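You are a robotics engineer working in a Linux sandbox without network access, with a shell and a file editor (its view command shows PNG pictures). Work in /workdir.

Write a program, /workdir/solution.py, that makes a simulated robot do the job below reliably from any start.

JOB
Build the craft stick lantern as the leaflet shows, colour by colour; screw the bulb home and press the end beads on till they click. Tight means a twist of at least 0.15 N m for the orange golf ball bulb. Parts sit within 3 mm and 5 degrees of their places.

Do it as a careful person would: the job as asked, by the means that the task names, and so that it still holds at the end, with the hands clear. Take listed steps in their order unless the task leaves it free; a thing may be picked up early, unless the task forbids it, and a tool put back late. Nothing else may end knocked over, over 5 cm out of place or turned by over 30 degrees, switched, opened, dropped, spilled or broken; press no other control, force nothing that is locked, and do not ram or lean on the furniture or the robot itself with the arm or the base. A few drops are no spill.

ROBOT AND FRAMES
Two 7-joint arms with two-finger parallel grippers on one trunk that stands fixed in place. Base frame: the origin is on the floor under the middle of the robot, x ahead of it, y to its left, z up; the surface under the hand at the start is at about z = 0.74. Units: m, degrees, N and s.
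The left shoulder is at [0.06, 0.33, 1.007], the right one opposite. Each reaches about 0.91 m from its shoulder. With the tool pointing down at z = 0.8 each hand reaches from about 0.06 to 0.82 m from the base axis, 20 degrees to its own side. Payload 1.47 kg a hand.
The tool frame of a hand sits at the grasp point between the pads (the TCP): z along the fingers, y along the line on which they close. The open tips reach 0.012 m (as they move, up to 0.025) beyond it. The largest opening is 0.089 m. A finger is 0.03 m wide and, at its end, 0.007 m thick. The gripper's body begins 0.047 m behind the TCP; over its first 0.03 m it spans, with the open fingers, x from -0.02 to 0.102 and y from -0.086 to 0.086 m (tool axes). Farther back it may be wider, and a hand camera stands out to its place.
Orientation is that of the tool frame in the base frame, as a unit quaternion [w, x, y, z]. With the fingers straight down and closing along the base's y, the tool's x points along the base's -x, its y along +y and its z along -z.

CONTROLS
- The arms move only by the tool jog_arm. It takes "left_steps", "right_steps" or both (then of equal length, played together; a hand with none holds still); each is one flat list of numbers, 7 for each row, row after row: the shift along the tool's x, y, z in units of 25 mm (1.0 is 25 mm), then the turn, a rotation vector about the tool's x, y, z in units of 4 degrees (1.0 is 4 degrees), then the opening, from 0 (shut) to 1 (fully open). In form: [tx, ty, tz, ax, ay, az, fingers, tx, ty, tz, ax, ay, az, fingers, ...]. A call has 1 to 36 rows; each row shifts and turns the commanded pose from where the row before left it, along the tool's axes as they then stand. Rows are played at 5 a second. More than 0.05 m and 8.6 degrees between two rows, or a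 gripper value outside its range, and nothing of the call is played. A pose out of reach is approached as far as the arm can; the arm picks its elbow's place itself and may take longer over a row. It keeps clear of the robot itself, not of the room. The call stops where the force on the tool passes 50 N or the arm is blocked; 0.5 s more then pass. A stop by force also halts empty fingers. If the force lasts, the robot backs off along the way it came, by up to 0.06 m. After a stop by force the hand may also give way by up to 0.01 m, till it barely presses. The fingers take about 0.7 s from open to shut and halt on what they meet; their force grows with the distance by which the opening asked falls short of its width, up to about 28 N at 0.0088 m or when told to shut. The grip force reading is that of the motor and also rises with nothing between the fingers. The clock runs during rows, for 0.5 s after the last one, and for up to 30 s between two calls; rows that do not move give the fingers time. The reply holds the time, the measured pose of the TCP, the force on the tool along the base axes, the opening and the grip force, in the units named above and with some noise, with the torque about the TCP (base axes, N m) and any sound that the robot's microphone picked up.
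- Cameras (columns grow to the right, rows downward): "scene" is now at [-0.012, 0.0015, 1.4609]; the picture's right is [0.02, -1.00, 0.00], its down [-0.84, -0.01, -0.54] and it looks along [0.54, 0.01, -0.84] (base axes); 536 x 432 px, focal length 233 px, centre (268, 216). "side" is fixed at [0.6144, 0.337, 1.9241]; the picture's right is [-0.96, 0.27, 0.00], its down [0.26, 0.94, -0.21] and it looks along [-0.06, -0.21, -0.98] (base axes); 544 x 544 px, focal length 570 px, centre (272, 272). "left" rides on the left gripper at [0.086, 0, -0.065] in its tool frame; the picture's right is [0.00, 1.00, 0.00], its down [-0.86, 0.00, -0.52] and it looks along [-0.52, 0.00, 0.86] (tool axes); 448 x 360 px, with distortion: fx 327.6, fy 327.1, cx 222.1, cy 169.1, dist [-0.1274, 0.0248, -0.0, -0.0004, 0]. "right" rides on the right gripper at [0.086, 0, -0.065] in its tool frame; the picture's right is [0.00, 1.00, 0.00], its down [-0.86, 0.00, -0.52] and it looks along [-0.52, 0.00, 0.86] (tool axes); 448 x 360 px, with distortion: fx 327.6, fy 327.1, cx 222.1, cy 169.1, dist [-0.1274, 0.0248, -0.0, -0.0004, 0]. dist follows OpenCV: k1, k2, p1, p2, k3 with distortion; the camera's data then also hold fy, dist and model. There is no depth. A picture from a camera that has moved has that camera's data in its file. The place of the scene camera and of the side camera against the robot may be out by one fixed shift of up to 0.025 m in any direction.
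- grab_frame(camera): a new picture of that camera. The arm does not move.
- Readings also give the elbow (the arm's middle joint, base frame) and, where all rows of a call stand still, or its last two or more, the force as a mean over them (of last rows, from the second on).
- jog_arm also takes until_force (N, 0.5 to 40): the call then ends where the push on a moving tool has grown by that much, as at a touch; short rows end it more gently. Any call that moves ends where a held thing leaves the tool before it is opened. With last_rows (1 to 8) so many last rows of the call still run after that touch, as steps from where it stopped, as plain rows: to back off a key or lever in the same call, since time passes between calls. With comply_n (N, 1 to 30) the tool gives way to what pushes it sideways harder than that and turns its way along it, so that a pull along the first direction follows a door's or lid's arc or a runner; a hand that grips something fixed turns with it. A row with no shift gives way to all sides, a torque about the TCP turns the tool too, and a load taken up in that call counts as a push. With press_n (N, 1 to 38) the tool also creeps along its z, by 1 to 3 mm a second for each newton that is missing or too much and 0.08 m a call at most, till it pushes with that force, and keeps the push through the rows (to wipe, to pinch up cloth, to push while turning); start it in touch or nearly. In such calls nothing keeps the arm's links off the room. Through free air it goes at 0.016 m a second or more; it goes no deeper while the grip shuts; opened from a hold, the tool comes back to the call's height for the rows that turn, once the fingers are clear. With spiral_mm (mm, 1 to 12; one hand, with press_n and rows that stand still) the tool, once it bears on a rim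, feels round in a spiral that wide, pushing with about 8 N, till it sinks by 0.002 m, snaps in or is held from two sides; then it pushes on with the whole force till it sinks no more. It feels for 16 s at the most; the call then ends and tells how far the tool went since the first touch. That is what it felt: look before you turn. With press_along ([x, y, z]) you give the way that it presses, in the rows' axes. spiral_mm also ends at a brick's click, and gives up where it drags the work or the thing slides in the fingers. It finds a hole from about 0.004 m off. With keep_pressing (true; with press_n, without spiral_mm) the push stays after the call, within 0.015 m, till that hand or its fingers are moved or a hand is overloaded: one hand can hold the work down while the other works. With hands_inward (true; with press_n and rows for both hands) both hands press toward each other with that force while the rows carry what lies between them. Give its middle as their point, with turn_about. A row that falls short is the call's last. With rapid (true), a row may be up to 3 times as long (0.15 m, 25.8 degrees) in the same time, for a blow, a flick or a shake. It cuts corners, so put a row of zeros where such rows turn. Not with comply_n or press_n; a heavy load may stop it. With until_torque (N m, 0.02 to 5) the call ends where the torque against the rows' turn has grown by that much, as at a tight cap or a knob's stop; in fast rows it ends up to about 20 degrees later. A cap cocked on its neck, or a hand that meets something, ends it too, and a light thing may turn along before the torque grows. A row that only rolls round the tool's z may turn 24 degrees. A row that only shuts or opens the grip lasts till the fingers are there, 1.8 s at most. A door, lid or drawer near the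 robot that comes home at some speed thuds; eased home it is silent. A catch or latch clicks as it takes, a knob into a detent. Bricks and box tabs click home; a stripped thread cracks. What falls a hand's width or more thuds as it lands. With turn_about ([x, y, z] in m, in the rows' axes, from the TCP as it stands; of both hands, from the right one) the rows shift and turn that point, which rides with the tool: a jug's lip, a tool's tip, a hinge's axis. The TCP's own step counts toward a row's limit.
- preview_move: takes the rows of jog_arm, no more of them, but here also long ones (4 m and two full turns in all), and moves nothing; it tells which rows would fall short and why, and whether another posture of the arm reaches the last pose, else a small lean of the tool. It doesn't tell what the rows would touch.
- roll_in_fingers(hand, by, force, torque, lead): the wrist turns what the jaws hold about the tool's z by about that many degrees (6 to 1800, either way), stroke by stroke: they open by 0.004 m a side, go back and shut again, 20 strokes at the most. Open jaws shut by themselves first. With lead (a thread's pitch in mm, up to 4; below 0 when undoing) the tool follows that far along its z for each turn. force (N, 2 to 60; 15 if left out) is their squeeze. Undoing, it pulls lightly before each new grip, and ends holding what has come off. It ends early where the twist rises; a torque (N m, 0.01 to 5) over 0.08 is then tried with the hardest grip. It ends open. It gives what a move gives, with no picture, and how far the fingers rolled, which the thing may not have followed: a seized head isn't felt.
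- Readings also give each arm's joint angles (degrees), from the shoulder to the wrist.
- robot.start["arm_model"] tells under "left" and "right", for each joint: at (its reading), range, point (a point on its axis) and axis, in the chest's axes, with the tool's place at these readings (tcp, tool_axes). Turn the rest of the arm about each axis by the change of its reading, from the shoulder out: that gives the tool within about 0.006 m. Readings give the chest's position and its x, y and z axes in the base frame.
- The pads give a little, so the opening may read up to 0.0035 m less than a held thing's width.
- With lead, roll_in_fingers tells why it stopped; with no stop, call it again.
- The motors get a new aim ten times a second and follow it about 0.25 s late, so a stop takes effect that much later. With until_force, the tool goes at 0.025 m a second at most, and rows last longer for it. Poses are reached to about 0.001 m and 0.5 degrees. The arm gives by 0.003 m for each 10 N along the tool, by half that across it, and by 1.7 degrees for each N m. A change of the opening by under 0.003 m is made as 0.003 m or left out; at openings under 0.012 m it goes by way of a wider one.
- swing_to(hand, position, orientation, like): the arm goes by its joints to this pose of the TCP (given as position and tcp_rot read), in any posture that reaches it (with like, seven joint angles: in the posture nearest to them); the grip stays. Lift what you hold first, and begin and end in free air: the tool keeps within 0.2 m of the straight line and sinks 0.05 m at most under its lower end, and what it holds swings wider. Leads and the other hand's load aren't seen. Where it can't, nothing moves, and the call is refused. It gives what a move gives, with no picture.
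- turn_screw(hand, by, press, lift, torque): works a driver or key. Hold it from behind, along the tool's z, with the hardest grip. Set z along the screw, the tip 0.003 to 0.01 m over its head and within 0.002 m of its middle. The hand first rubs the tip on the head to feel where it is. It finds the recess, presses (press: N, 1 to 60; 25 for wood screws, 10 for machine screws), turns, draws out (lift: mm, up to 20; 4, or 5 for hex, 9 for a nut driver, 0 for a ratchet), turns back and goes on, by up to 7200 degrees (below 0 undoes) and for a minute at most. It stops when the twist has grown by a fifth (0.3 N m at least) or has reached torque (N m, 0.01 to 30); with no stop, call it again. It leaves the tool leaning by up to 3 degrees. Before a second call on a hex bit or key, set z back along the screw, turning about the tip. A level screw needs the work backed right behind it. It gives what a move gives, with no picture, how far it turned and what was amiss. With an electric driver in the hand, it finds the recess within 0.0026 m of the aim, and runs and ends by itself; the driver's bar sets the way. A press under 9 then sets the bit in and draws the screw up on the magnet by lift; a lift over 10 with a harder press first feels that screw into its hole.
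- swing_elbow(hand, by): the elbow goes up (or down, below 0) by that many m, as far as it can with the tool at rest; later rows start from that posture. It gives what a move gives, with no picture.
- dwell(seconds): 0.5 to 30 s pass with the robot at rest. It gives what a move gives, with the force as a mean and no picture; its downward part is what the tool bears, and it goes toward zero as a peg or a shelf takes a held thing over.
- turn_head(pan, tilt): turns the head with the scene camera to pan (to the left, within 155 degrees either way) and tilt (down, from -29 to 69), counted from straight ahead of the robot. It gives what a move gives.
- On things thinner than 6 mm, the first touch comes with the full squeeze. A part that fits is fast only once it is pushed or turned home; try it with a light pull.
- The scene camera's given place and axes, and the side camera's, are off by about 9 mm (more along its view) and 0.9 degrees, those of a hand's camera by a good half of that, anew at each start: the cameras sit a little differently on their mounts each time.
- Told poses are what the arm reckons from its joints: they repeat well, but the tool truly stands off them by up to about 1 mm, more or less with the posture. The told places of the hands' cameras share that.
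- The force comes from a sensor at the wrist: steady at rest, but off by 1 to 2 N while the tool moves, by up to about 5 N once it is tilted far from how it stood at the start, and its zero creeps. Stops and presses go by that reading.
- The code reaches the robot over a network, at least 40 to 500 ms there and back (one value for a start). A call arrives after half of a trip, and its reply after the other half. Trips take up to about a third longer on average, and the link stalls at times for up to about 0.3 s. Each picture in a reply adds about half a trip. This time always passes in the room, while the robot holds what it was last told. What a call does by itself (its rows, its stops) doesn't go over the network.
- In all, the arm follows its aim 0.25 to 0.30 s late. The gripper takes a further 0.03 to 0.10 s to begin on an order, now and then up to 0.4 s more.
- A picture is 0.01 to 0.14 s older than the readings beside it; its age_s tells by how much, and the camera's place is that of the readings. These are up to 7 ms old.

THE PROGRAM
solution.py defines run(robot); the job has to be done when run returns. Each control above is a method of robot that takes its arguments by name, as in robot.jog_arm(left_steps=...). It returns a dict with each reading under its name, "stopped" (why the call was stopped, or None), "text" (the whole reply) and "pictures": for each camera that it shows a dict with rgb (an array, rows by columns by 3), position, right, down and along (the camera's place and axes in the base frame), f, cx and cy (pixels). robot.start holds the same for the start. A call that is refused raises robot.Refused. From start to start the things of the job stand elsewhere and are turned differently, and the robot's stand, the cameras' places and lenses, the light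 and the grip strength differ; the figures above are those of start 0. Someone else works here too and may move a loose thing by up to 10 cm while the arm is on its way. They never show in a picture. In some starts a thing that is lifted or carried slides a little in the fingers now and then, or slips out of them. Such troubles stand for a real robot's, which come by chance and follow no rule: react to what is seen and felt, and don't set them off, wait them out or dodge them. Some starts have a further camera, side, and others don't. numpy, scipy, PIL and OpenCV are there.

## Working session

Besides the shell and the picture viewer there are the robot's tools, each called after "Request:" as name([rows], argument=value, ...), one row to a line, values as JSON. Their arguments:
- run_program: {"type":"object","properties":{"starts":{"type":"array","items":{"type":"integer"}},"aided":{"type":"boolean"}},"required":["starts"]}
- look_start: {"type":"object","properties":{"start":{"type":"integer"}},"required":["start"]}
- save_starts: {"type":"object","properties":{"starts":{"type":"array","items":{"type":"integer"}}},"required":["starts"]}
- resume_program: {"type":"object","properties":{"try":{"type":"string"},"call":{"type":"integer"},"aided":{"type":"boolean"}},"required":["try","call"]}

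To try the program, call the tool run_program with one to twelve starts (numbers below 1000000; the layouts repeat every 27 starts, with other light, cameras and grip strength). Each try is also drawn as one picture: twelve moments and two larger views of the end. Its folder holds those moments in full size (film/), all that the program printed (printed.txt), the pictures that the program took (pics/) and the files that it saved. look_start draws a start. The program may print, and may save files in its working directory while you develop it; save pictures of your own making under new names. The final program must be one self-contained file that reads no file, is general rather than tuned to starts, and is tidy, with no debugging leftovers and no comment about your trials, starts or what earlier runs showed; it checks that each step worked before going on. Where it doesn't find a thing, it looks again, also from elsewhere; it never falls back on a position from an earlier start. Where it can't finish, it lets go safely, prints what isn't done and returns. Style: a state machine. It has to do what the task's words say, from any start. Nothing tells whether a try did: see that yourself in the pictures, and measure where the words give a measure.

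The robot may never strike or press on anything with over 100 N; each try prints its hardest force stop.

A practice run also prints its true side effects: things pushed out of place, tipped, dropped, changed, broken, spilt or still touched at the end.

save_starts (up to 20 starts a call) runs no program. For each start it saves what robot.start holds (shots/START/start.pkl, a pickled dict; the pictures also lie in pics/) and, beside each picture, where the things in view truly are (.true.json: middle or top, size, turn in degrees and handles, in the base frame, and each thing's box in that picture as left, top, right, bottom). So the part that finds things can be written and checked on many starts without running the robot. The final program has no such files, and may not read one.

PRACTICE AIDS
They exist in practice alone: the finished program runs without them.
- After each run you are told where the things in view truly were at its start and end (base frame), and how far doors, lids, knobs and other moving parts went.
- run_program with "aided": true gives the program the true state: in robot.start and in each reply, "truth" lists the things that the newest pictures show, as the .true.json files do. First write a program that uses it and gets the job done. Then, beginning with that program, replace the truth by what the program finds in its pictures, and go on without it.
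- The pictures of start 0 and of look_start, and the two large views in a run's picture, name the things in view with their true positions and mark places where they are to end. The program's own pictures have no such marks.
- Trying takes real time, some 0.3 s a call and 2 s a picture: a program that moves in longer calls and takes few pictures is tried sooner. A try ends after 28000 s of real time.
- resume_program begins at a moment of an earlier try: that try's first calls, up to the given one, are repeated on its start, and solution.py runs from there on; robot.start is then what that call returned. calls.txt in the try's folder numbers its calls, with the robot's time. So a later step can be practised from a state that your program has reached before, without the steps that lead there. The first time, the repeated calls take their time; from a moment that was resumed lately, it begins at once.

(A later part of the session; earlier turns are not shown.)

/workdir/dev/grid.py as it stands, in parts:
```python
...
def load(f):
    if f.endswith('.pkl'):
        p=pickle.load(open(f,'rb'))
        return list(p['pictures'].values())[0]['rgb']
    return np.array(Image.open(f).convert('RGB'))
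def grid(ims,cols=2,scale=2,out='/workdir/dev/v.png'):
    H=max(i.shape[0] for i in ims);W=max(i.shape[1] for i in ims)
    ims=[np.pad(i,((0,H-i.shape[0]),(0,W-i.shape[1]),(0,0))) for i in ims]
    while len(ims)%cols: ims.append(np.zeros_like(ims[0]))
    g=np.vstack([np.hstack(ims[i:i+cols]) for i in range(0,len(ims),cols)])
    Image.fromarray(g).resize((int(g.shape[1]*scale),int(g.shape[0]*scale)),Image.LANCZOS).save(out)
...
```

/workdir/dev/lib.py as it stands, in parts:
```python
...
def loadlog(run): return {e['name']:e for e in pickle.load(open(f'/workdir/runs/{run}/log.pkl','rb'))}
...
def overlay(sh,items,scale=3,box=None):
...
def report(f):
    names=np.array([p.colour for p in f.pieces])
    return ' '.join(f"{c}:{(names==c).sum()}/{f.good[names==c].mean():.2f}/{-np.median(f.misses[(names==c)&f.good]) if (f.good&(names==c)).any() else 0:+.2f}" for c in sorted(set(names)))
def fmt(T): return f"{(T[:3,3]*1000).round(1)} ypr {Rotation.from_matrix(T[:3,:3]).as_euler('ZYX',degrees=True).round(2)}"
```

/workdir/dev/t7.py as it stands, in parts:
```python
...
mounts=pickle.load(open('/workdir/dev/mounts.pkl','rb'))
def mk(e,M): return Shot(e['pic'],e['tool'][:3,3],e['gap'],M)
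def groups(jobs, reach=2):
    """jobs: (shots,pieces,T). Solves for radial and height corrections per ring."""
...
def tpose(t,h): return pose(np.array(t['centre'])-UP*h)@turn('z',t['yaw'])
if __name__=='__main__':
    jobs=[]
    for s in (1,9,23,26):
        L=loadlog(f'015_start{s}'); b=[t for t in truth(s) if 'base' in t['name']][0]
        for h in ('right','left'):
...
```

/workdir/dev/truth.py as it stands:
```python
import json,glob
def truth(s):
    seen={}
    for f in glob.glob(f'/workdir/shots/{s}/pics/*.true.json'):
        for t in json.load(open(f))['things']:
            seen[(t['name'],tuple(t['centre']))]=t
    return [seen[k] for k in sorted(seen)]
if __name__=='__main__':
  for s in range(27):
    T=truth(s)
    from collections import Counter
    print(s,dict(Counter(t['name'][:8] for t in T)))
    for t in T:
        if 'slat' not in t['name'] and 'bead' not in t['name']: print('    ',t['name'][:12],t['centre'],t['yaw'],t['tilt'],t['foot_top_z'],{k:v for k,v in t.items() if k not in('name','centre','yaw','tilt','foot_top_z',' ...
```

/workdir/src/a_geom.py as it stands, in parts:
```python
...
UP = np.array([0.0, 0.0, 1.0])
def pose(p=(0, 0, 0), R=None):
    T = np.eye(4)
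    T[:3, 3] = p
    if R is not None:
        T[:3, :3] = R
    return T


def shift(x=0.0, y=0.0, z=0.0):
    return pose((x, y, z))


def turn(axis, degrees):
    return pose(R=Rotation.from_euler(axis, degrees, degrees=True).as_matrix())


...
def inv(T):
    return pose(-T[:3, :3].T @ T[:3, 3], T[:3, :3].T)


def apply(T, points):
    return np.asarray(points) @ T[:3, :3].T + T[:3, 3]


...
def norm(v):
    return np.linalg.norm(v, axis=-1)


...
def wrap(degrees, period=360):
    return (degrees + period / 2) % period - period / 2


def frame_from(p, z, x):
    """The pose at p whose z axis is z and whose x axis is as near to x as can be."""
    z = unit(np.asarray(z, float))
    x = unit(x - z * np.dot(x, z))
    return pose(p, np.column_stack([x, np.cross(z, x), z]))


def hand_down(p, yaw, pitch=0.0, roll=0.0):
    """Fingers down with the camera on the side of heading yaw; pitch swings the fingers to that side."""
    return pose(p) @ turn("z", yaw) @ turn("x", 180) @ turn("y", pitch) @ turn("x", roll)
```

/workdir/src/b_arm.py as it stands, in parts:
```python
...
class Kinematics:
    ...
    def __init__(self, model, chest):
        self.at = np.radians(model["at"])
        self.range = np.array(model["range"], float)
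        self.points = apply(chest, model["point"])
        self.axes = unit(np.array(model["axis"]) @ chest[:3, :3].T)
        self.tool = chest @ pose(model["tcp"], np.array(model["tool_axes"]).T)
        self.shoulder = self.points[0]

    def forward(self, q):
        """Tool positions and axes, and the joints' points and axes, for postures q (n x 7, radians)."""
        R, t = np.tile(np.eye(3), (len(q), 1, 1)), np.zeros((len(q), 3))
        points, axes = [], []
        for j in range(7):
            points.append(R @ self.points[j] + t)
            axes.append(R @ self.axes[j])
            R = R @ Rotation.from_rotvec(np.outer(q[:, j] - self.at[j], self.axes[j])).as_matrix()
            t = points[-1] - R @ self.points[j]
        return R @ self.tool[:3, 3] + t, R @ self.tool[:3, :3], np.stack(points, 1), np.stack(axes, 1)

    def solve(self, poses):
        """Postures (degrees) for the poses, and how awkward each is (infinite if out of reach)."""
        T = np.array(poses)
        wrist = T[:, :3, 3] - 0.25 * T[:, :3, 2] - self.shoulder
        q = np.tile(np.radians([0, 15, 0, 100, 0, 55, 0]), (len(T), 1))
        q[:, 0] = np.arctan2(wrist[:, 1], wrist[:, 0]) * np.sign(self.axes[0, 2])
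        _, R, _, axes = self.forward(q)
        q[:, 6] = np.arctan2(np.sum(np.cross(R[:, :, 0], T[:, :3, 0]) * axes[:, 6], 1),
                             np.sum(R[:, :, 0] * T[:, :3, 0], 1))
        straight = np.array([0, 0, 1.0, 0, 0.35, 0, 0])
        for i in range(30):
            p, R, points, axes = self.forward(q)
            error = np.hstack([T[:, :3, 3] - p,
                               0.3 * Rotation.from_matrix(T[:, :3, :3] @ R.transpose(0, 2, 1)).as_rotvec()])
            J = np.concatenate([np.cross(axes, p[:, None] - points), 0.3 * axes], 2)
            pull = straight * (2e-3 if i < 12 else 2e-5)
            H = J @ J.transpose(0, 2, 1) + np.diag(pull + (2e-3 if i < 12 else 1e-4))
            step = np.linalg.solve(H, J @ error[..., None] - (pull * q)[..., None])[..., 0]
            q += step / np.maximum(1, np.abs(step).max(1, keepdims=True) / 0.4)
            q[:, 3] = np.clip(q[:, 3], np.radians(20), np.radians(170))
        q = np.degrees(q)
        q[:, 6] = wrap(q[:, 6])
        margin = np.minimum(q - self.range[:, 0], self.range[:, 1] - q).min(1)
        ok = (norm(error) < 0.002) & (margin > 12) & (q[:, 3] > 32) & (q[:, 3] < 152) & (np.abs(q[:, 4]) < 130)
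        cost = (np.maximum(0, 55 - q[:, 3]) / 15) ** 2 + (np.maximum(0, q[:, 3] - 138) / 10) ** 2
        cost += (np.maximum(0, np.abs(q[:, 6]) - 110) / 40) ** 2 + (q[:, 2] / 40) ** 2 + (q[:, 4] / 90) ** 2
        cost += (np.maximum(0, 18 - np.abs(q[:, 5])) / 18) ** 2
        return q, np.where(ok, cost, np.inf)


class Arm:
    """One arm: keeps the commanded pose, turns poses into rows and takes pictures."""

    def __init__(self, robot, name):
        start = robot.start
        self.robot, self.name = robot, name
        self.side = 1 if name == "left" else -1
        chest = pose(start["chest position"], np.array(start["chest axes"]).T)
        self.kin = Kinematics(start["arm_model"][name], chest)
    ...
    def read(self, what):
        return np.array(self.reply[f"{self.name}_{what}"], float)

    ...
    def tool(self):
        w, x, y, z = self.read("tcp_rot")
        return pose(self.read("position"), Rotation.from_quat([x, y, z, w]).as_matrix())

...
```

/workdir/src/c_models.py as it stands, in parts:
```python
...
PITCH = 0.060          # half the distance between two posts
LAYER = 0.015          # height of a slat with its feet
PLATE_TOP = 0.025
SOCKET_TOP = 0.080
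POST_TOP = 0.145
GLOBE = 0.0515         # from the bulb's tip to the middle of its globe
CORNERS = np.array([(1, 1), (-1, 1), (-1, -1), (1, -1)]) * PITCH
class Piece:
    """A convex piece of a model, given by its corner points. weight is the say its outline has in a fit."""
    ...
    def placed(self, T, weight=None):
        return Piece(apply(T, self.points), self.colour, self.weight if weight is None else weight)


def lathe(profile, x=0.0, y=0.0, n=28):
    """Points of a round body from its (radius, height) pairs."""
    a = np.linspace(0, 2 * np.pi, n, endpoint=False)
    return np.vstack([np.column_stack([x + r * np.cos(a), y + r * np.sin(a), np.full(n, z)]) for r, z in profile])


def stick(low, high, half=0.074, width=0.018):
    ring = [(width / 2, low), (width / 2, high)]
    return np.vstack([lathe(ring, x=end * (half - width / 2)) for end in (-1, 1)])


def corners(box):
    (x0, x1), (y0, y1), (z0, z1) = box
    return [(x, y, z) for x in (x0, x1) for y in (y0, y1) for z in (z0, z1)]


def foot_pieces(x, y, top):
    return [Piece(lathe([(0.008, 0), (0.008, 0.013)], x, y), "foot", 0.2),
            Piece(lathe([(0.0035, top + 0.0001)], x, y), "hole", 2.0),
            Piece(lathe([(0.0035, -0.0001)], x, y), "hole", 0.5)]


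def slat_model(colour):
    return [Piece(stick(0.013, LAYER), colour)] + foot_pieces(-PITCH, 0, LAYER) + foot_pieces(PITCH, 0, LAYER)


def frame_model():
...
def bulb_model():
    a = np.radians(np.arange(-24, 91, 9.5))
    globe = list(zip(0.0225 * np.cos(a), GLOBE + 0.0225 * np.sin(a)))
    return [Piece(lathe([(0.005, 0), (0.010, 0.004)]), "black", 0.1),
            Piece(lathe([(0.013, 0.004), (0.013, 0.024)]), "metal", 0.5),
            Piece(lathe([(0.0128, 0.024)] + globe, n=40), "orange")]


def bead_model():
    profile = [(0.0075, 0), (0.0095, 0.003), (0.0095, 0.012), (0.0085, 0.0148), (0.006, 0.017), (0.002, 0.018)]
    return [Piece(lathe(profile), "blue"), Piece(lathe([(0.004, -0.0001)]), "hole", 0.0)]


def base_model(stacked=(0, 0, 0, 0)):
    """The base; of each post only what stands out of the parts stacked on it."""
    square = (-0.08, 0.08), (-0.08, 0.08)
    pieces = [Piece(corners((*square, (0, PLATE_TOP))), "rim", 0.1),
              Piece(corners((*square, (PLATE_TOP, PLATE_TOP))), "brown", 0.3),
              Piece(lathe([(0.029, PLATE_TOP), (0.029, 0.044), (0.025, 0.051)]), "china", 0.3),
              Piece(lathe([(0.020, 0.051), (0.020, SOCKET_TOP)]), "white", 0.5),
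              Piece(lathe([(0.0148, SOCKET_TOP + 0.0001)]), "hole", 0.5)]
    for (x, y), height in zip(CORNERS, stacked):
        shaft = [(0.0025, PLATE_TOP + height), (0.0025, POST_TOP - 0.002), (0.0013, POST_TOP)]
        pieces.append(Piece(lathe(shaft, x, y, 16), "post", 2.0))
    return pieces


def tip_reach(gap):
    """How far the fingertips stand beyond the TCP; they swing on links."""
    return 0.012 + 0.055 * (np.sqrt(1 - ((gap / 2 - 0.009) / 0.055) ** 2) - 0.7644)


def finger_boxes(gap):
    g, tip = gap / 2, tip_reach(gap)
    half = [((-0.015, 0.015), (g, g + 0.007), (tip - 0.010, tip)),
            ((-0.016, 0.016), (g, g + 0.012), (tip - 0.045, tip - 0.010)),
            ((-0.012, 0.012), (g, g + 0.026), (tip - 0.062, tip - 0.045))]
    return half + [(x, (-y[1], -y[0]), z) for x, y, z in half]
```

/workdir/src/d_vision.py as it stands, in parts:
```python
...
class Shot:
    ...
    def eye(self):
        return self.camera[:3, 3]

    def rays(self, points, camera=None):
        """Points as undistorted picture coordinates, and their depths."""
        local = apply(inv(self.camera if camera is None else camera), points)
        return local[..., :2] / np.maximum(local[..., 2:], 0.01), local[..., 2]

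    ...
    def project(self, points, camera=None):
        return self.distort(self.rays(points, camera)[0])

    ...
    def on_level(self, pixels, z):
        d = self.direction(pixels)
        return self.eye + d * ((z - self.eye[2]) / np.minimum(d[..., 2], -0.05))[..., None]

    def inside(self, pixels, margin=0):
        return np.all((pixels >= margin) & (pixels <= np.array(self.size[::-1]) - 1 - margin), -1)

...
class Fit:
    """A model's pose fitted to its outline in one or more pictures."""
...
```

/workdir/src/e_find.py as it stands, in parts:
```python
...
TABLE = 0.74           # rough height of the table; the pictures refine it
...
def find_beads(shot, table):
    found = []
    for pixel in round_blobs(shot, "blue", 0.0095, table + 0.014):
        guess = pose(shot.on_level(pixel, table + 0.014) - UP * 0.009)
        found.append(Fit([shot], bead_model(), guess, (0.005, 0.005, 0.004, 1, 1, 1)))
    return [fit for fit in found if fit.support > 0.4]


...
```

```bash
cd /workdir && python3 - <<'E'
s=open('src/c_models.py').read()
s=s.replace("PLATE_TOP = 0.025","PLATE_TOP = 0.028")
old=s[s.index("    square = (-0.08"):s.index("def tip_reach")]
new='''    square = (-0.08, 0.08), (-0.08, 0.08)
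    pieces = [Piece(corners((*square, (0.002, PLATE_TOP - 0.001))), "rim", 0.1),
              Piece(corners((*square, (PLATE_TOP - 0.001, PLATE_TOP - 0.001))), "brown", 0.3),
              Piece(lathe([(0.030, PLATE_TOP), (0.030, 0.046), (0.026, 0.050)]), "china", 0.3),
              Piece(lathe([(0.021, 0.050), (0.021, SOCKET_TOP)]), "white", 0.3),
              Piece(lathe([(0.0152, SOCKET_TOP + 0.0001)]), "hole", 0.5)]
    for (x, y), height in zip(CORNERS, stacked):
        shaft = [(0.0029, PLATE_TOP + height), (0.0029, POST_TOP - 0.0013), (0.0017, POST_TOP)]
        pieces.append(Piece(lathe(shaft, x, y, 16), "post", 2.0))
    return pieces


'''
open('src/c_models.py','w').write(s.replace(old,new))
E
cat > dev/t8.py <<'E'
exec(open('/workdir/dev/t7.py').read().split("if __name__")[0])
jobs=[]
for s in (1,9,23,26):
    L=loadlog(f'015_start{s}'); b=[t for t in truth(s) if 'base' in t['name']][0]
    for h in ('right','left'):
        shots=[mk(e,mounts[s,h]) for k,e in L.items() if k.startswith(h+'base')]
        f=Fit(shots,base_model(),tpose(b,0.073),(0.003,0.003,0.003,0.1,0.1,2))
        jobs.append((shots,base_model(),f.pose))
        print(s,h,fmt(f.pose),'single:',[((Fit([sh],base_model(),f.pose,(0.003,0.003,0.003,0.1,0.1,2)).pose-f.pose)[:3,3]*1000).round(1).tolist() for sh in shots[1:]])
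groups(jobs,2)
L=loadlog('010_start1'); M=mounts[1,'right']
m=slat_model('green'); ims=[]
for k in ('pre','at','gripped','high','above','a00'):
    sh=mk(L[k],M); T=pose((0.555,-0.222,0.748))@turn('z',-87) if k in ('pre','at','gripped') else sh.tool@G
    f=Fit([sh],m,T,(0.003,0.003,0.003,1,3,2)); 
    if k=='gripped': G=inv(sh.tool)@f.pose
    print(k,fmt(f.pose),fmt(inv(sh.tool)@f.pose),report(f))
    if k in('at','above'): ims.append(overlay(sh,[(m,f.pose)],2))
grid(ims,2,1)
E
python3 dev/t8.py
```

```text
1 right [498.9   4.1 740.1] ypr [136.1   -0.12  -0.06] single: [[0.1, -0.1, -0.4], [0.1, 0.5, -0.4], [0.3, -0.1, -0.4]]
1 left [498.8   3.5 740.1] ypr [136.13  -0.09   0.02] single: [[-0.1, -0.2, -0.0], [0.2, -0.1, -0.1], [-0.2, 0.1, 0.1]]
9 right [545.6  83.2 740.6] ypr [26.41 -0.07  0.13] single: [[0.3, -0.3, -0.2], [-0.1, 0.2, 0.0], [0.1, 0.1, -0.2]]
9 left [546.8  82.5 741. ] ypr [26.6  -0.09  0.01] single: [[0.4, 0.3, -0.2], [-0.1, -0.0, -0.3], [0.1, 0.0, 0.1]]
23 right [536.3 -62.9 739.7] ypr [104.34   0.04  -0.04] single: [[0.1, -0.1, -0.4], [-0.0, 0.0, -0.1], [0.1, -0.0, 0.1]]
23 left [536.5 -62.5 739.8] ypr [103.76  -0.06  -0.11] single: [[0.0, -0.2, -0.6], [0.3, -0.4, -0.2], [0.2, 0.3, -0.3]]
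26 right [520.8  19.8 739.8] ypr [-18.88  -0.03  -0.02] single: [[-0.2, 0.0, 0.0], [0.0, -0.0, -0.3], [0.3, -0.1, 0.1]]
26 left [520.3  19.1 740.2] ypr [-19.01   0.02  -0.08] single: [[0.1, -0.1, 0.0], [-0.2, 0.2, 0.2], [-0.0, -0.0, 0.2]]
origin z [0.7401 0.7401 0.7406 0.7409 0.7397 0.74   0.7398 0.7401]
('brown', np.float64(27.0)) 5849 dr -0.18 dz -0.05 inl 0.81
('china', 'side') 106 dr -0.07 dz 0.28 inl 0.92
('china', np.float64(28.0)) 567 dr -0.30 dz -0.05 inl 0.80
('china', np.float64(46.0)) 928 dr 0.16 dz 0.17 inl 1.00
('hole', np.float64(80.1)) 1032 dr 0.10 dz -0.04 inl 0.95
('post', 'side') 5002 dr -0.02 dz 0.11 inl 0.89
('post', np.float64(143.7)) 422 dr -0.18 dz 0.19 inl 0.81
('post', np.float64(145.0)) 47 dr 0.11 dz 0.23 inl 0.62
('post', np.float64(28.0)) 354 dr -0.00 dz 0.18 inl 0.81
('rim', 'side') 66 dr -1.03 dz 0.15 inl 0.79
('rim', np.float64(2.0)) 972 dr -0.29 dz -0.21 inl 0.77
('white', 'side') 214 dr 0.46 dz -0.24 inl 0.56
('white', np.float64(50.0)) 487 dr -0.30 dz -1.04 inl 0.38
('white', np.float64(80.0)) 918 dr 0.05 dz 0.41 inl 0.86
pre [ 556.1 -221.   748.5] ypr [-86.79  -0.15  -0.04] [ -1.2  -1.3 151.4] ypr [  -0.35    0.01 -179.87] green:150/1.00/-0.08 hole:25/1.00/+0.04
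at [ 556.2 -222.   747.1] ypr [-86.83   0.62  -0.06] [-0.2 -1.2 33.8] ypr [  -0.34   -0.77 -179.86] green:234/1.00/-0.10 hole:39/0.49/-0.24
gripped [ 555.5 -220.9  747.7] ypr [-87.08   0.08   0.02] [-0.6 -0.4 33.7] ypr [  -0.03    0.07 -179.8 ] green:139/0.86/-0.17 hole:41/0.73/-0.11
high [456.6 -38.3 926.4] ypr [-44.84  -0.25   0.38] [-0.4 -0.4 33.2] ypr [  -0.02    0.46 -179.81] green:139/0.96/-0.20 hole:41/1.00/+0.03
above [456.2 -39.3 891.7] ypr [-44.84  -0.23   0.4 ] [-0.4 -0.4 33.3] ypr [  -0.03    0.4  -179.78] green:140/0.93/-0.30 hole:41/1.00/+0.08
a00 [456.5 -39.  891.5] ypr [-44.85  -0.21   0.4 ] [-0.5 -0.4 33.3] ypr [  -0.02    0.38 -179.79] green:140/0.94/-0.29 hole:41/1.00/+0.05
```

View /workdir/dev/v.png

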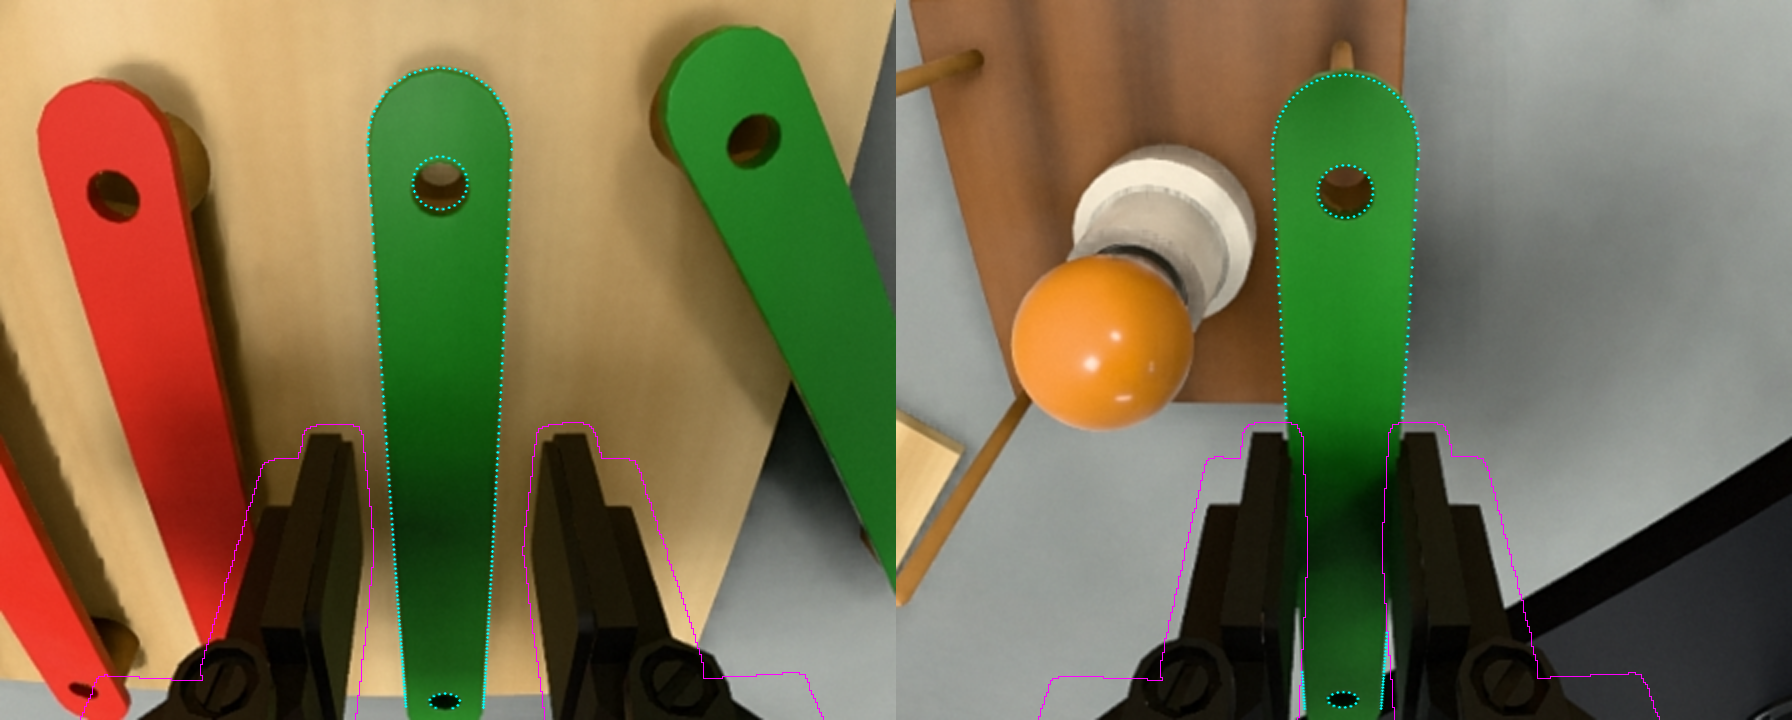

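```bash
cd /workdir && sed -i 's/def stick(low, high, half=0.074, width=0.018)/def stick(low, high, half=0.0747, width=0.018)/; s/Piece(stick(0.013, LAYER), colour)/Piece(stick(0.014, LAYER), colour)/; s/lathe(\[(0.0035, top + 0.0001)\]/lathe([(0.0034, top + 0.0001)]/' src/c_models.py && python3 - <<'E'
exec(open('/workdir/dev/t7.py').read().split("if __name__")[0])
L=loadlog('010_start1'); M=mounts[1,'right']
m=slat_model('green'); jobs=[]
for k in ('pre','at','gripped','high','above','a00'):
    sh=mk(L[k],M); T=pose((0.555,-0.222,0.748))@turn('z',-87) if k in ('pre','at','gripped') else sh.tool@G
    f=Fit([sh],m,T,(0.003,0.003,0.003,1,3,2)); 
    if k=='gripped': G=inv(sh.tool)@f.pose
    print(k,fmt(f.pose),fmt(inv(sh.tool)@f.pose),report(f))
ims=[]
def crop(sh,p,n=45,out=280):
    u=sh.project(np.array(p)); n=int(0.017*327/sh.rays(np.array(p))[1])
    return cv2.warpAffine(sh.rgb,np.array([[out/2/n,0,out/2-u[0]*out/2/n],[0,out/2/n,out/2-u[1]*out/2/n]]),(out,out),flags=cv2.INTER_CUBIC).clip(0,255).__truediv__(255).__pow__(0.7).__mul__(255).astype(np.uint8)
L=loadlog('013_start1')
for k in ('pre','at','grip'): ims.append(crop(mk(L[k],M),(0.734,-0.15,0.757)))
for k,z in (('high',.94),('above',.905),('after',.884)): ims.append(crop(mk(L[k],M),(0.499,-0.082,z)))
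for s,ps in ((26,None),(9,[(0.834,-0.108,0.749)]),(23,[(0.785,-0.268,0.749)])):
    L=loadlog(f'015_start{s}'); M=mounts[s,'right']
    if ps is None:
        sh=mk(L['bead0_0'],M); ps=[sh.on_level(np.array(u)/0.95,0.749) for u in ((211,165),(223,250))]
    for p in ps:
        c=[(norm(sh.eye-p),sh) for sh in (mk(e,M) for k,e in L.items() if e['hand']=='right') if sh.inside(sh.project(np.array(p)),15) and not sh.hidden[tuple(sh.project(np.array(p)).astype(int)[::-1])]]
        ims+=[crop(sh,p) for _,sh in sorted(c,key=lambda x:x[0])[:6]]
grid(ims,6,1)
E
```

```text
pre [ 556.1 -220.9  748.3] ypr [-86.8   -0.27  -0.04] [ -1.3  -1.3 151.6] ypr [  -0.34    0.13 -179.87] green:149/1.00/-0.09 hole:25/1.00/+0.30
at [ 556.1 -221.4  747. ] ypr [-86.83   0.47  -0.09] [-0.7 -1.2 33.9] ypr [  -0.34   -0.62 -179.88] green:234/1.00/-0.09 hole:38/0.50/+0.25
gripped [ 555.4 -220.7  747.4] ypr [-87.07   0.31  -0.04] [-0.8 -0.4 34. ] ypr [  -0.04   -0.15 -179.85] green:140/1.00/-0.06 hole:39/0.69/+0.11
high [456.2 -37.9 925.7] ypr [-44.84   0.22   0.31] [-0.9 -0.3 33.9] ypr [  -0.02   -0.02 -179.88] green:140/0.99/+0.02 hole:39/0.77/+0.55
above [455.9 -38.9 891.1] ypr [-44.84   0.2    0.3 ] [-1.  -0.3 34. ] ypr [  -0.03   -0.03 -179.89] green:140/1.00/-0.03 hole:39/0.74/+0.38
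a00 [456.2 -38.6 890.8] ypr [-44.84   0.21   0.31] [-1.  -0.3 34. ] ypr [  -0.02   -0.05 -179.88] green:140/0.99/-0.04 hole:39/0.74/+0.41
```

View /workdir/dev/v.png

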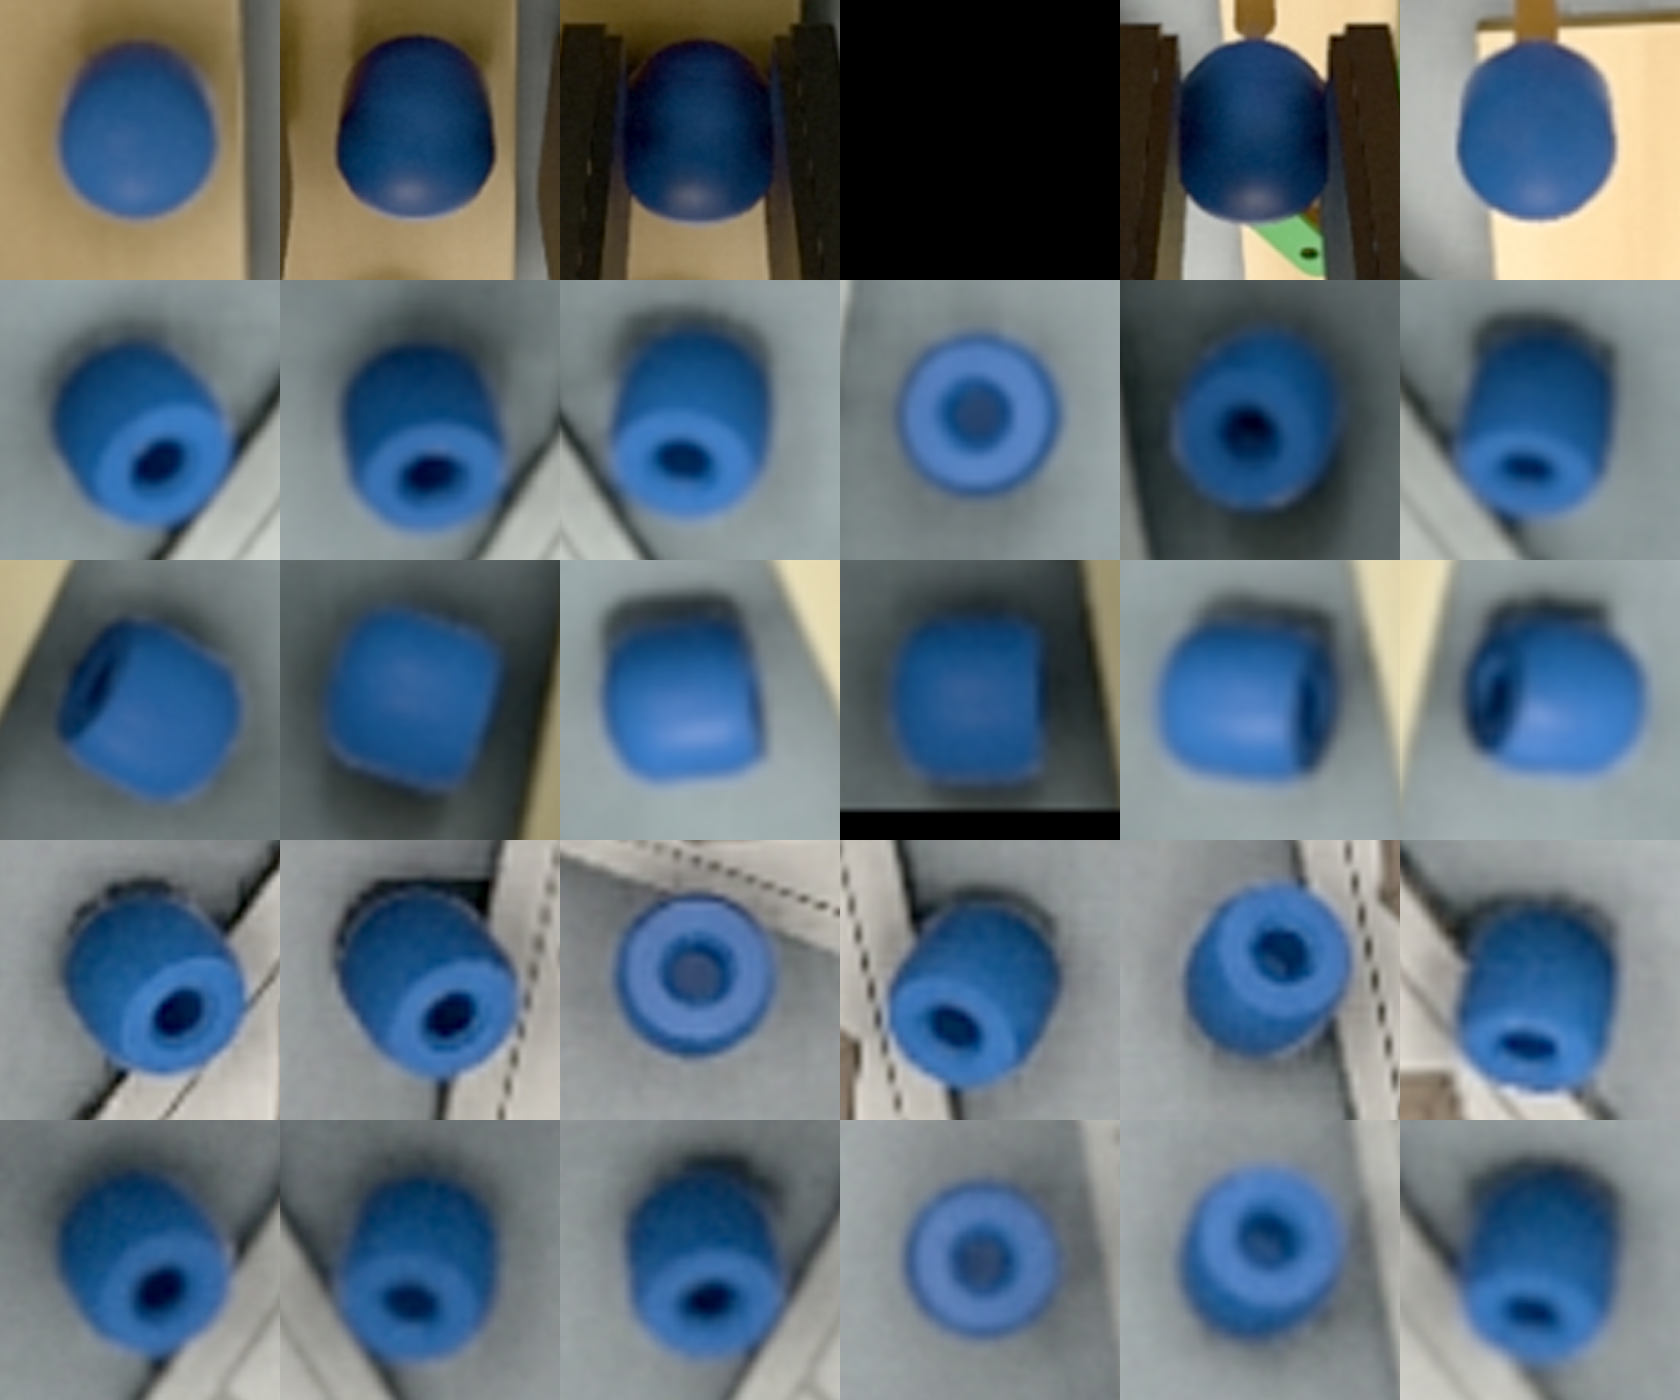

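```bash
cd /workdir && sed -i 's/half=0.0747/half=0.074/' src/c_models.py && sed -i 's/lathe(\[(0.0034, top + 0.0001)\]/lathe([(0.0035, top + 0.0001)]/' src/c_models.py && python3 - <<'E'
s=open('/workdir/src/c_models.py').read()
s=s.replace("[(0.0075, 0), (0.0095, 0.003), (0.0095, 0.012), (0.0085, 0.0148), (0.006, 0.017), (0.002, 0.018)]","[(0.0082, 0), (0.0095, 0.003), (0.0095, 0.012), (0.0082, 0.0152), (0.0045, 0.0173), (0.001, 0.018)]")
open('/workdir/src/c_models.py','w').write(s)
exec(open('/workdir/dev/t7.py').read().split("if __name__")[0])
L=loadlog('010_start1'); M=mounts[1,'right']
m=slat_model('green'); jobs=[]
sh=mk(L['high'],M); G=shift(-0.0004,-0.0004,0.0333)@turn('x',180)
for k in ('high','above','a00','a01','a0-1'):
    sh=mk(L[k],M); jobs.append(([sh],m,sh.tool@G))
groups(jobs)
sh=mk(L['above'],M); f=Fit([sh],m,sh.tool@G,(0.003,0.003,0.003,1,3,2))
# plan view of both ends at the stick's top
ims=[]
for x0 in (0.06,-0.06):
    x,y=np.meshgrid(np.arange(-0.012,0.018,0.00005)*np.sign(x0)+x0,np.arange(-0.012,0.012,0.00005))
    P=np.stack([x,y,np.full_like(x,0.015)],-1); u=sh.project(apply(f.pose,P)).astype(np.float32)
    im=cv2.remap(sh.rgb,u[...,0],u[...,1],cv2.INTER_CUBIC).clip(0,255); im=((im/255)**0.7*255).astype(np.uint8)
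    cv2.circle(im,(240,240),70,(255,0,255),1); cv2.ellipse(im,(340,240),(180,180),0,-90,90,(255,0,255),1); ims.append(im)
grid(ims,2,1)
b=bead_model(); jobs=[]
L=loadlog('013_start1')
jobs.append(([mk(L[k],M) for k in ('pre','at')],b,pose((0.734,-0.15,0.748))))
for s,ps in ((9,(0.834,-0.108,0.749)),(23,(0.785,-0.268,0.749))):
    L=loadlog(f'015_start{s}'); M=mounts[s,'right']
    shots=[mk(e,M) for k,e in L.items() if k.startswith('bead')]
    jobs.append((shots,b,pose(ps)@turn('x',180)@shift(z=-0.009)))
for s in (1,26,9,23):
    L=loadlog(f'015_start{s}'); M=mounts[s,'right']
    shots=[mk(e,M) for k,e in L.items() if k.startswith('bead')]
    for f in find_beads(shots[0],TABLE):
        if f.pose[0,3]<0.76 or s==9 and f.pose[0,3]<0.8: jobs.append((shots,b,pose((*f.pose[:2,3],0.748))))
groups(jobs)
E
```

```text
origin z [0.9248 0.8901 0.8899 0.8901 0.8899]
('hole', np.float64(15.1)) 205 dr 0.11 dz 0.88 inl 0.87
('stick', np.float64(15.0)) 544 dr 0.29 dz -1.68 inl 0.99
('stickend', np.float64(14.0)) 132 dr 0.35 dz -1.85 inl 0.94
origin z [0.7477 0.7579 0.757  0.7484 0.7484 0.7482 0.7486 0.744  0.7479 0.7491 0.7479]
('blue', 'side') 379 dr -0.21 dz 0.34 inl 0.85
('blue', np.float64(0.0)) 259 dr -0.43 dz -0.22 inl 0.78
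('blue', np.float64(12.0)) 413 dr -0.17 dz 0.15 inl 0.89
('blue', np.float64(15.2)) 332 dr 0.20 dz -0.45 inl 0.81
('blue', np.float64(3.0)) 422 dr -0.37 dz -0.05 inl 0.65
```

View /workdir/dev/v.png

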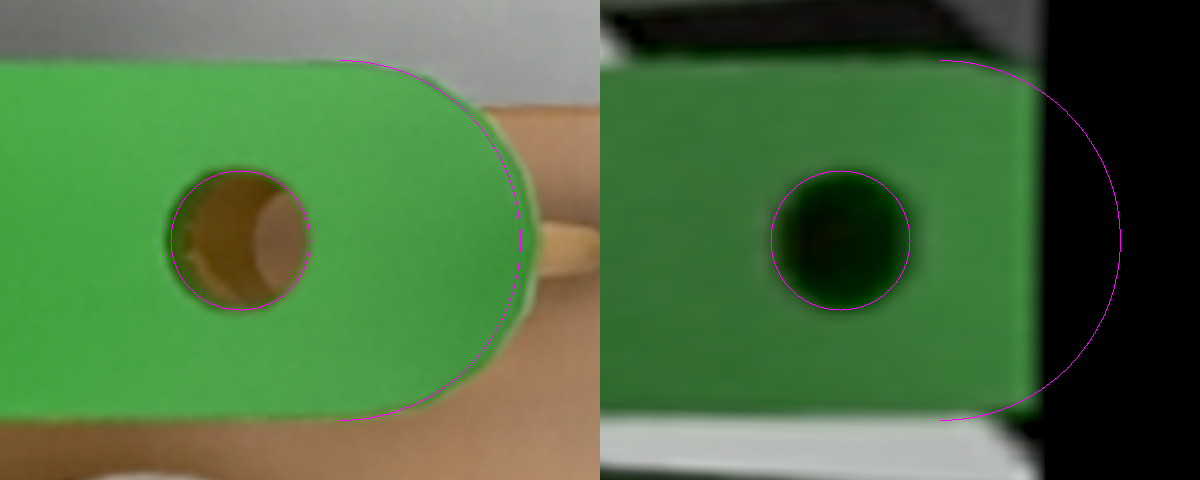

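```bash
cd /workdir
python3 - <<'E'
s=open('/workdir/src/c_models.py').read()
s=s.replace("half=0.074, width","half=0.0745, width").replace("lathe([(0.0035, top + 0.0001)]","lathe([(0.0036, top + 0.0001)]")
s=s.replace("Piece(stick(0.014, LAYER), colour)","Piece(stick(0.0135, LAYER), colour, 0.5)")
s=s.replace("[(0.0082, 0), (0.0095, 0.003), (0.0095, 0.012), (0.0082, 0.0152), (0.0045, 0.0173), (0.001, 0.018)]","[(0.0079, 0), (0.0092, 0.003), (0.0093, 0.012), (0.0083, 0.0149), (0.0045, 0.0173), (0.001, 0.018)]")
s=s.replace('''return [Piece(lathe(profile), "blue"), Piece(lathe([(0.004, -0.0001)]), "hole", 0.0)]''','''return [Piece(lathe(profile), "blue")]''')
s=s[:s.index("def tip_reach")]+'''def tip_reach(gap):
    """How far the fingertips stand beyond the TCP; they swing on links."""
    return 0.012 + 0.055 * (np.sqrt(1 - ((gap / 2 - 0.009) / 0.055) ** 2) - 0.7644)


def finger_boxes(gap):
    g, tip = gap / 2, tip_reach(gap)
    half = [((-0.015, 0.015), (g, g + 0.007), (tip - 0.010, tip)),
            ((-0.016, 0.016), (g, g + 0.012), (tip - 0.045, tip - 0.010)),
            ((-0.012, 0.012), (g, g + 0.026), (tip - 0.062, tip - 0.045))]
    return half + [(x, (-y[1], -y[0]), z) for x, y, z in half]


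def body_boxes(gap):
    """Knuckles, gripper body, wrist and camera."""
    return [((-0.014, 0.014), (-gap / 2 - 0.045, gap / 2 + 0.045), (-0.062, -0.038)),
            ((-0.025, 0.025), (-0.05, 0.05), (-0.07, -0.047)),
            ((-0.038, 0.038), (-0.05, 0.05), (-0.16, -0.07)),
            ((-0.056, -0.038), (-0.02, 0.02), (-0.112, -0.073)),
            ((-0.05, 0.05), (-0.05, 0.05), (-0.3, -0.16)),
            ((0.068, 0.102), (-0.015, 0.015), (-0.085, -0.048)),
            ((0.038, 0.095), (-0.015, 0.015), (-0.16, -0.085))]


def shell(boxes, spacing):
    """Points all over the faces of boxes."""
    points = []
    for box in boxes:
        axes = [np.linspace(low, high, int(np.ceil((high - low) / spacing)) + 1) for low, high in box]
        lattice = np.stack(np.meshgrid(*axes), -1).reshape(-1, 3)
        points.append(lattice[np.isclose(lattice[..., None], box).any((1, 2))])
    return np.vstack(points)


@lru_cache
def hand_points(gap):
    """Points on the fingers and on the rest of the hand."""
    return shell(finger_boxes(gap), 0.008), shell(body_boxes(gap), 0.018)
'''
open('/workdir/src/c_models.py','w').write(s)
s=open('/workdir/src/a_geom.py').read()
s="from collections import namedtuple\nfrom functools import lru_cache\nfrom itertools import product\n\n"+s
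open('/workdir/src/a_geom.py','w').write(s)
E
cat > src/cc_kinds.py <<'E'


# ---------------------------------------------------------------- how each kind of part is held and put down

# tool: the hand's pose in the part's axes; exact: whether the part can be mounted from this grasp
Grasp = namedtuple("Grasp", "tool width cost exact")


def grasp(at, pitch, width, depth, cost, exact=False, aside=0.0, lean=0.0):
    """The hand comes from the z side of at; the pads meet its origin depth from their tips, aside from their middle."""
    tool = at @ hand_down((0, 0, 0), 0, pitch, lean) @ shift(-aside, 0, depth - tip_reach(width))
    return Grasp(tool, width, cost, exact)


def stick_grasp(at, pitch, cost, exact=False, room=0.011, width=0.018, lean=0.0):
    """A grasp on a flat stick, as deep as the room under it allows."""
    a = np.radians(abs(pitch))
    depth = min(0.012, (room - 0.015 * np.sin(a) - 0.022 * np.sin(np.radians(abs(lean)))) / np.cos(a))
    return grasp(at, pitch, width, max(depth, 0.002), cost + (pitch / 25) ** 2 + (pitch < 0) * 0.3, exact, lean=lean)


class Kind:
    """What parts of one sort have in common. Their axes: z up when mounted, origin in the middle underneath."""

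    round = False
    slack = (0.004, 0.004, 0.003, 1, 3, 3)
    release_tilts = (0,)
    release_drop = 0.003

    def __init__(self, name, colour, model):
        self.name, self.colour, self.model = name, colour, model
        self.points = np.vstack([piece.points for piece in model])
        self.middle = (self.points.min(0) + self.points.max(0)) / 2
        self.grasps = self.list_grasps()

    def twins(self, T, step=15):
        """The poses in which the part takes up the same room as at T."""
        if not self.round:
            return [T, T @ turn("z", 180)]
        if abs(T[2, 2]) < 0.95:
            T, step = frame_from(T[:3, 3], T[:3, 2], UP), 180
        return [T @ turn("z", spin) for spin in range(0, 360, step)]

    def rests(self):
        """The ways to lie on a floor at z = 0."""
        return [turn("z", yaw) for yaw in range(0, 180, 30)]


class Slat(Kind):
    def __init__(self, colour):
        super().__init__(f"{colour} slat", colour, slat_model(colour))

    def list_grasps(self):
        pitches = range(-30, 31, 10)
        grasps = [stick_grasp(shift(-0.006, 0, 0.014), pitch, 0, True) for pitch in pitches]
        grasps += [stick_grasp(shift(x, 0, 0.014), pitch, 1 + abs(lean) / 6, lean=lean)
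                   for x in (-0.05, -0.028, 0.015, 0.045) for pitch in pitches for lean in (0, -12, 12)]
        grasps += [stick_grasp(shift(x, 0, 0.006) @ turn("x", 180), pitch, x > 0, room=0.0045, width=0.016)
                   for x in (-PITCH, PITCH) for pitch in (0, -15, 15)]
        grasps += [stick_grasp(shift(x, 0, 0.014) @ turn("x", roll), pitch, x > 0, room=0.005, width=0.002)
                   for x in (-0.034, 0.034) for roll in (-90, 90) for pitch in (0, -15, 15)]
        return grasps


class Frame(Kind):
    slack = (0.004, 0.004, 0.003, 3, 3, 3)

    def __init__(self):
        super().__init__("handle frame", "cream", frame_model())

    def list_grasps(self):
        grasps = [stick_grasp(shift(x, 0, 0.047), pitch, abs(x) * 30, True, room=0.024)
                  for x in (0, -0.025) for pitch in range(-20, 51, 10)]
        sticks = [shift(x, y, 0.016) for x in (-0.025, 0) for y in (-PITCH, PITCH)]
        sticks += [turn("z", 90) @ shift(x, y, 0.014) for x in (-0.031, 0.028) for y in (-PITCH, PITCH)]
        return grasps + [stick_grasp(at, pitch, 1, room=0.012) for at in sticks for pitch in range(0, 51, 10)]


class Bulb(Kind):
    round = True
    slack = (0.004, 0.004, 0.004, 5, 5, 1)

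    def __init__(self):
        super().__init__("bulb", "orange", bulb_model())

    def list_grasps(self):
        return [grasp(shift(z=GLOBE), angle, 0.045, 0.018 if abs(angle) < 20 else 0.012, min(abs(angle), 60) / 25,
                      abs(angle) <= 50) for angle in range(-120, 121, 10)]

    def rests(self):
        return [shift(z=0.0225) @ turn("z", yaw) @ turn("y", 75) @ shift(z=-GLOBE) for yaw in range(0, 360, 30)]


class Bead(Kind):
    round = True
    slack = (0.003, 0.003, 0.002, 2, 2, 1)
    release_tilts = (0, -15, 15)
    release_drop = 0.008

    def __init__(self):
        super().__init__("bead", "blue", bead_model())

    def list_grasps(self):
        return [grasp(shift(z=0.008), angle, 0.019, 0.0045, abs(aside) * 100 + min(abs(angle), 40) / 30,
                      abs(angle) <= 30, aside)
                for angle in range(-170, 181, 10) for aside in (0, -0.006, 0.006, -0.0105, 0.0105)]

    def rests(self):
        lying = [shift(z=0.0095) @ turn("z", yaw) @ turn("y", 90) @ shift(z=-0.009) for yaw in range(0, 360, 30)]
        return [np.eye(4), shift(z=0.018) @ turn("x", 180)] + lying


SLATS = {colour: Slat(colour) for colour in ("green", "yellow", "red")}
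FRAME, BULB, BEAD = Frame(), Bulb(), Bead()


class Part:
    def __init__(self, kind, T):
        self.kind, self.pose = kind, T

    @property
    def middle(self):
        return apply(self.pose, self.kind.middle)

    def pieces(self, weight=None):
        return [piece.placed(self.pose, weight) for piece in self.kind.model]
E
python3 - <<'E'
s=open('/workdir/src/b_arm.py').read()
old=s[s.index("    def forward(self, q):"):s.index("class Arm:")]
new='''    def forward(self, q):
        """Tool poses, and the joints' points and axes, for postures q (n x 7, radians)."""
        R, t = np.tile(np.eye(3), (len(q), 1, 1)), np.zeros((len(q), 3))
        points, axes = [], []
        for j, K in enumerate(self.crosses):
            points.append(R @ self.points[j] + t)
            axes.append(R @ self.axes[j])
            a = (q[:, j] - self.at[j])[:, None, None]
            R = R @ (np.eye(3) + np.sin(a) * K + (1 - np.cos(a)) * (K @ K))
            t = points[-1] - R @ self.points[j]
        T = np.tile(np.eye(4), (len(q), 1, 1))
        T[:, :3, :3], T[:, :3, 3] = R, t
        return T @ self.tool, np.stack(points, 1), np.stack(axes, 1)

    def solve(self, poses):
        """Postures (degrees) for the poses, and how awkward each is (infinite if out of reach)."""
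        T = np.array(poses).reshape(-1, 4, 4)
        wrist = T[:, :3, 3] - 0.25 * T[:, :3, 2] - self.shoulder
        q, cost = np.zeros((len(T), 7)), np.full(len(T), np.inf)
        near = (norm(wrist) > 0.15) & (norm(wrist) < 0.75)
        if near.any():
            q[near], cost[near] = self.converge(T[near], wrist[near])
        return q, cost

    def converge(self, T, wrist):
        q = np.tile(np.radians([0, 15, 0, 100, 0, 55, 0]), (len(T), 1))
        q[:, 0] = np.arctan2(wrist[:, 1], wrist[:, 0]) * np.sign(self.axes[0, 2])
        tool, _, axes = self.forward(q)
        q[:, 6] = np.arctan2(np.sum(np.cross(tool[:, :3, 0], T[:, :3, 0]) * axes[:, 6], 1),
                             np.sum(tool[:, :3, 0] * T[:, :3, 0], 1))
        straight = np.array([0, 0, 1.0, 0, 0.35, 0, 0])
        for i in range(20):
            tool, points, axes = self.forward(q)
            p = tool[:, :3, 3]
            spin = np.cross(tool[:, :3, :3], T[:, :3, :3], axis=1).sum(2) / 2
            error = np.hstack([T[:, :3, 3] - p, 0.3 * spin])
            J = np.concatenate([np.cross(axes, p[:, None] - points), 0.3 * axes], 2)
            pull = straight * (2e-3 if i < 10 else 2e-5)
            H = J @ J.transpose(0, 2, 1) + np.diag(pull + (2e-3 if i < 10 else 1e-4))
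            step = np.linalg.solve(H, J @ error[..., None] - (pull * q)[..., None])[..., 0]
            q += step / np.maximum(1, np.abs(step).max(1, keepdims=True) / 0.4)
            q[:, 3] = np.clip(q[:, 3], np.radians(20), np.radians(170))
        q = np.degrees(q)
        q[:, 6] = wrap(q[:, 6])
        margin = np.minimum(q - self.range[:, 0], self.range[:, 1] - q).min(1)
        ok = (np.abs(tool - T).max((1, 2)) < 0.003) & (margin > 12)
        ok &= (q[:, 3] > 32) & (q[:, 3] < 152) & (np.abs(q[:, 4]) < 130)
        cost = (np.maximum(0, 55 - q[:, 3]) / 15) ** 2 + (np.maximum(0, q[:, 3] - 138) / 10) ** 2
        cost += (np.maximum(0, np.abs(q[:, 6]) - 110) / 40) ** 2 + (q[:, 2] / 40) ** 2 + (q[:, 4] / 90) ** 2
        cost += (np.maximum(0, 18 - np.abs(q[:, 5])) / 18) ** 2
        return q, np.where(ok, cost, np.inf)


'''
s=s.replace(old,new).replace("        self.shoulder = self.points[0]\n","        self.crosses = [np.cross(np.eye(3), axis) for axis in self.axes]\n        self.shoulder = self.points[0]\n")
open('/workdir/src/b_arm.py','w').write(s)
E
mv src/cc_kinds.py src/c2_kinds.py; mv src/c_models.py src/c1_models.py; python3 - <<'E'
exec(open('/workdir/dev/lib.py').read())
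import time
st=pickle.load(open('shots/1/start.pkl','rb'))
class R: start=st
a=Arm(R,'right'); k=a.kin
print(fmt(k.forward(np.radians([a.read('joint angles')]))[0][0]),fmt(a.tool))
rs=np.random.RandomState(0)
Ts=[hand_down((rs.uniform(.4,.8),rs.uniform(-.4,.1),0.78),rs.uniform(-180,180),rs.uniform(-20,60)) for i in range(3000)]
t=time.time(); q,c=k.solve(Ts); print(time.time()-t,np.isfinite(c).mean())
for z in (0.78,0.95):
    row=[]
    for pitch in (0,10,20,30,40,50,60,75,90):
        rs=np.arange(0.15,1.0,0.01)
        q,c=k.solve([hand_down((0.06+r,-0.33,z),0,pitch) for r in rs])
        ok=rs[np.isfinite(c)]
        row.append(f"{pitch}:{ok.min():.2f}-{ok.max():.2f}" if len(ok) else f"{pitch}:-")
    print(z,' '.join(row))
print([len(x) for x in hand_points(0.03)],[len(k.grasps) for k in (SLATS['red'],FRAME,BULB,BEAD)])
E
```

```text
[ 457.6 -659.3 1014.3] ypr [-179.9     0.06  179.95] [ 457.5 -659.8 1014.8] ypr [180.     0.11 180.  ]
0.1638352870941162 0.6913333333333334
0.78 0:0.36-0.72 10:0.41-0.76 20:0.44-0.80 30:0.47-0.83 40:0.49-0.85 50:0.50-0.87 60:0.48-0.87 75:0.57-0.86 90:0.67-0.81
0.95 0:0.29-0.69 10:0.35-0.74 20:0.40-0.78 30:0.45-0.82 40:0.49-0.85 50:0.52-0.88 60:0.54-0.89 75:0.54-0.90 90:0.59-0.87
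[352, 734] [109, 64, 25, 180]
```

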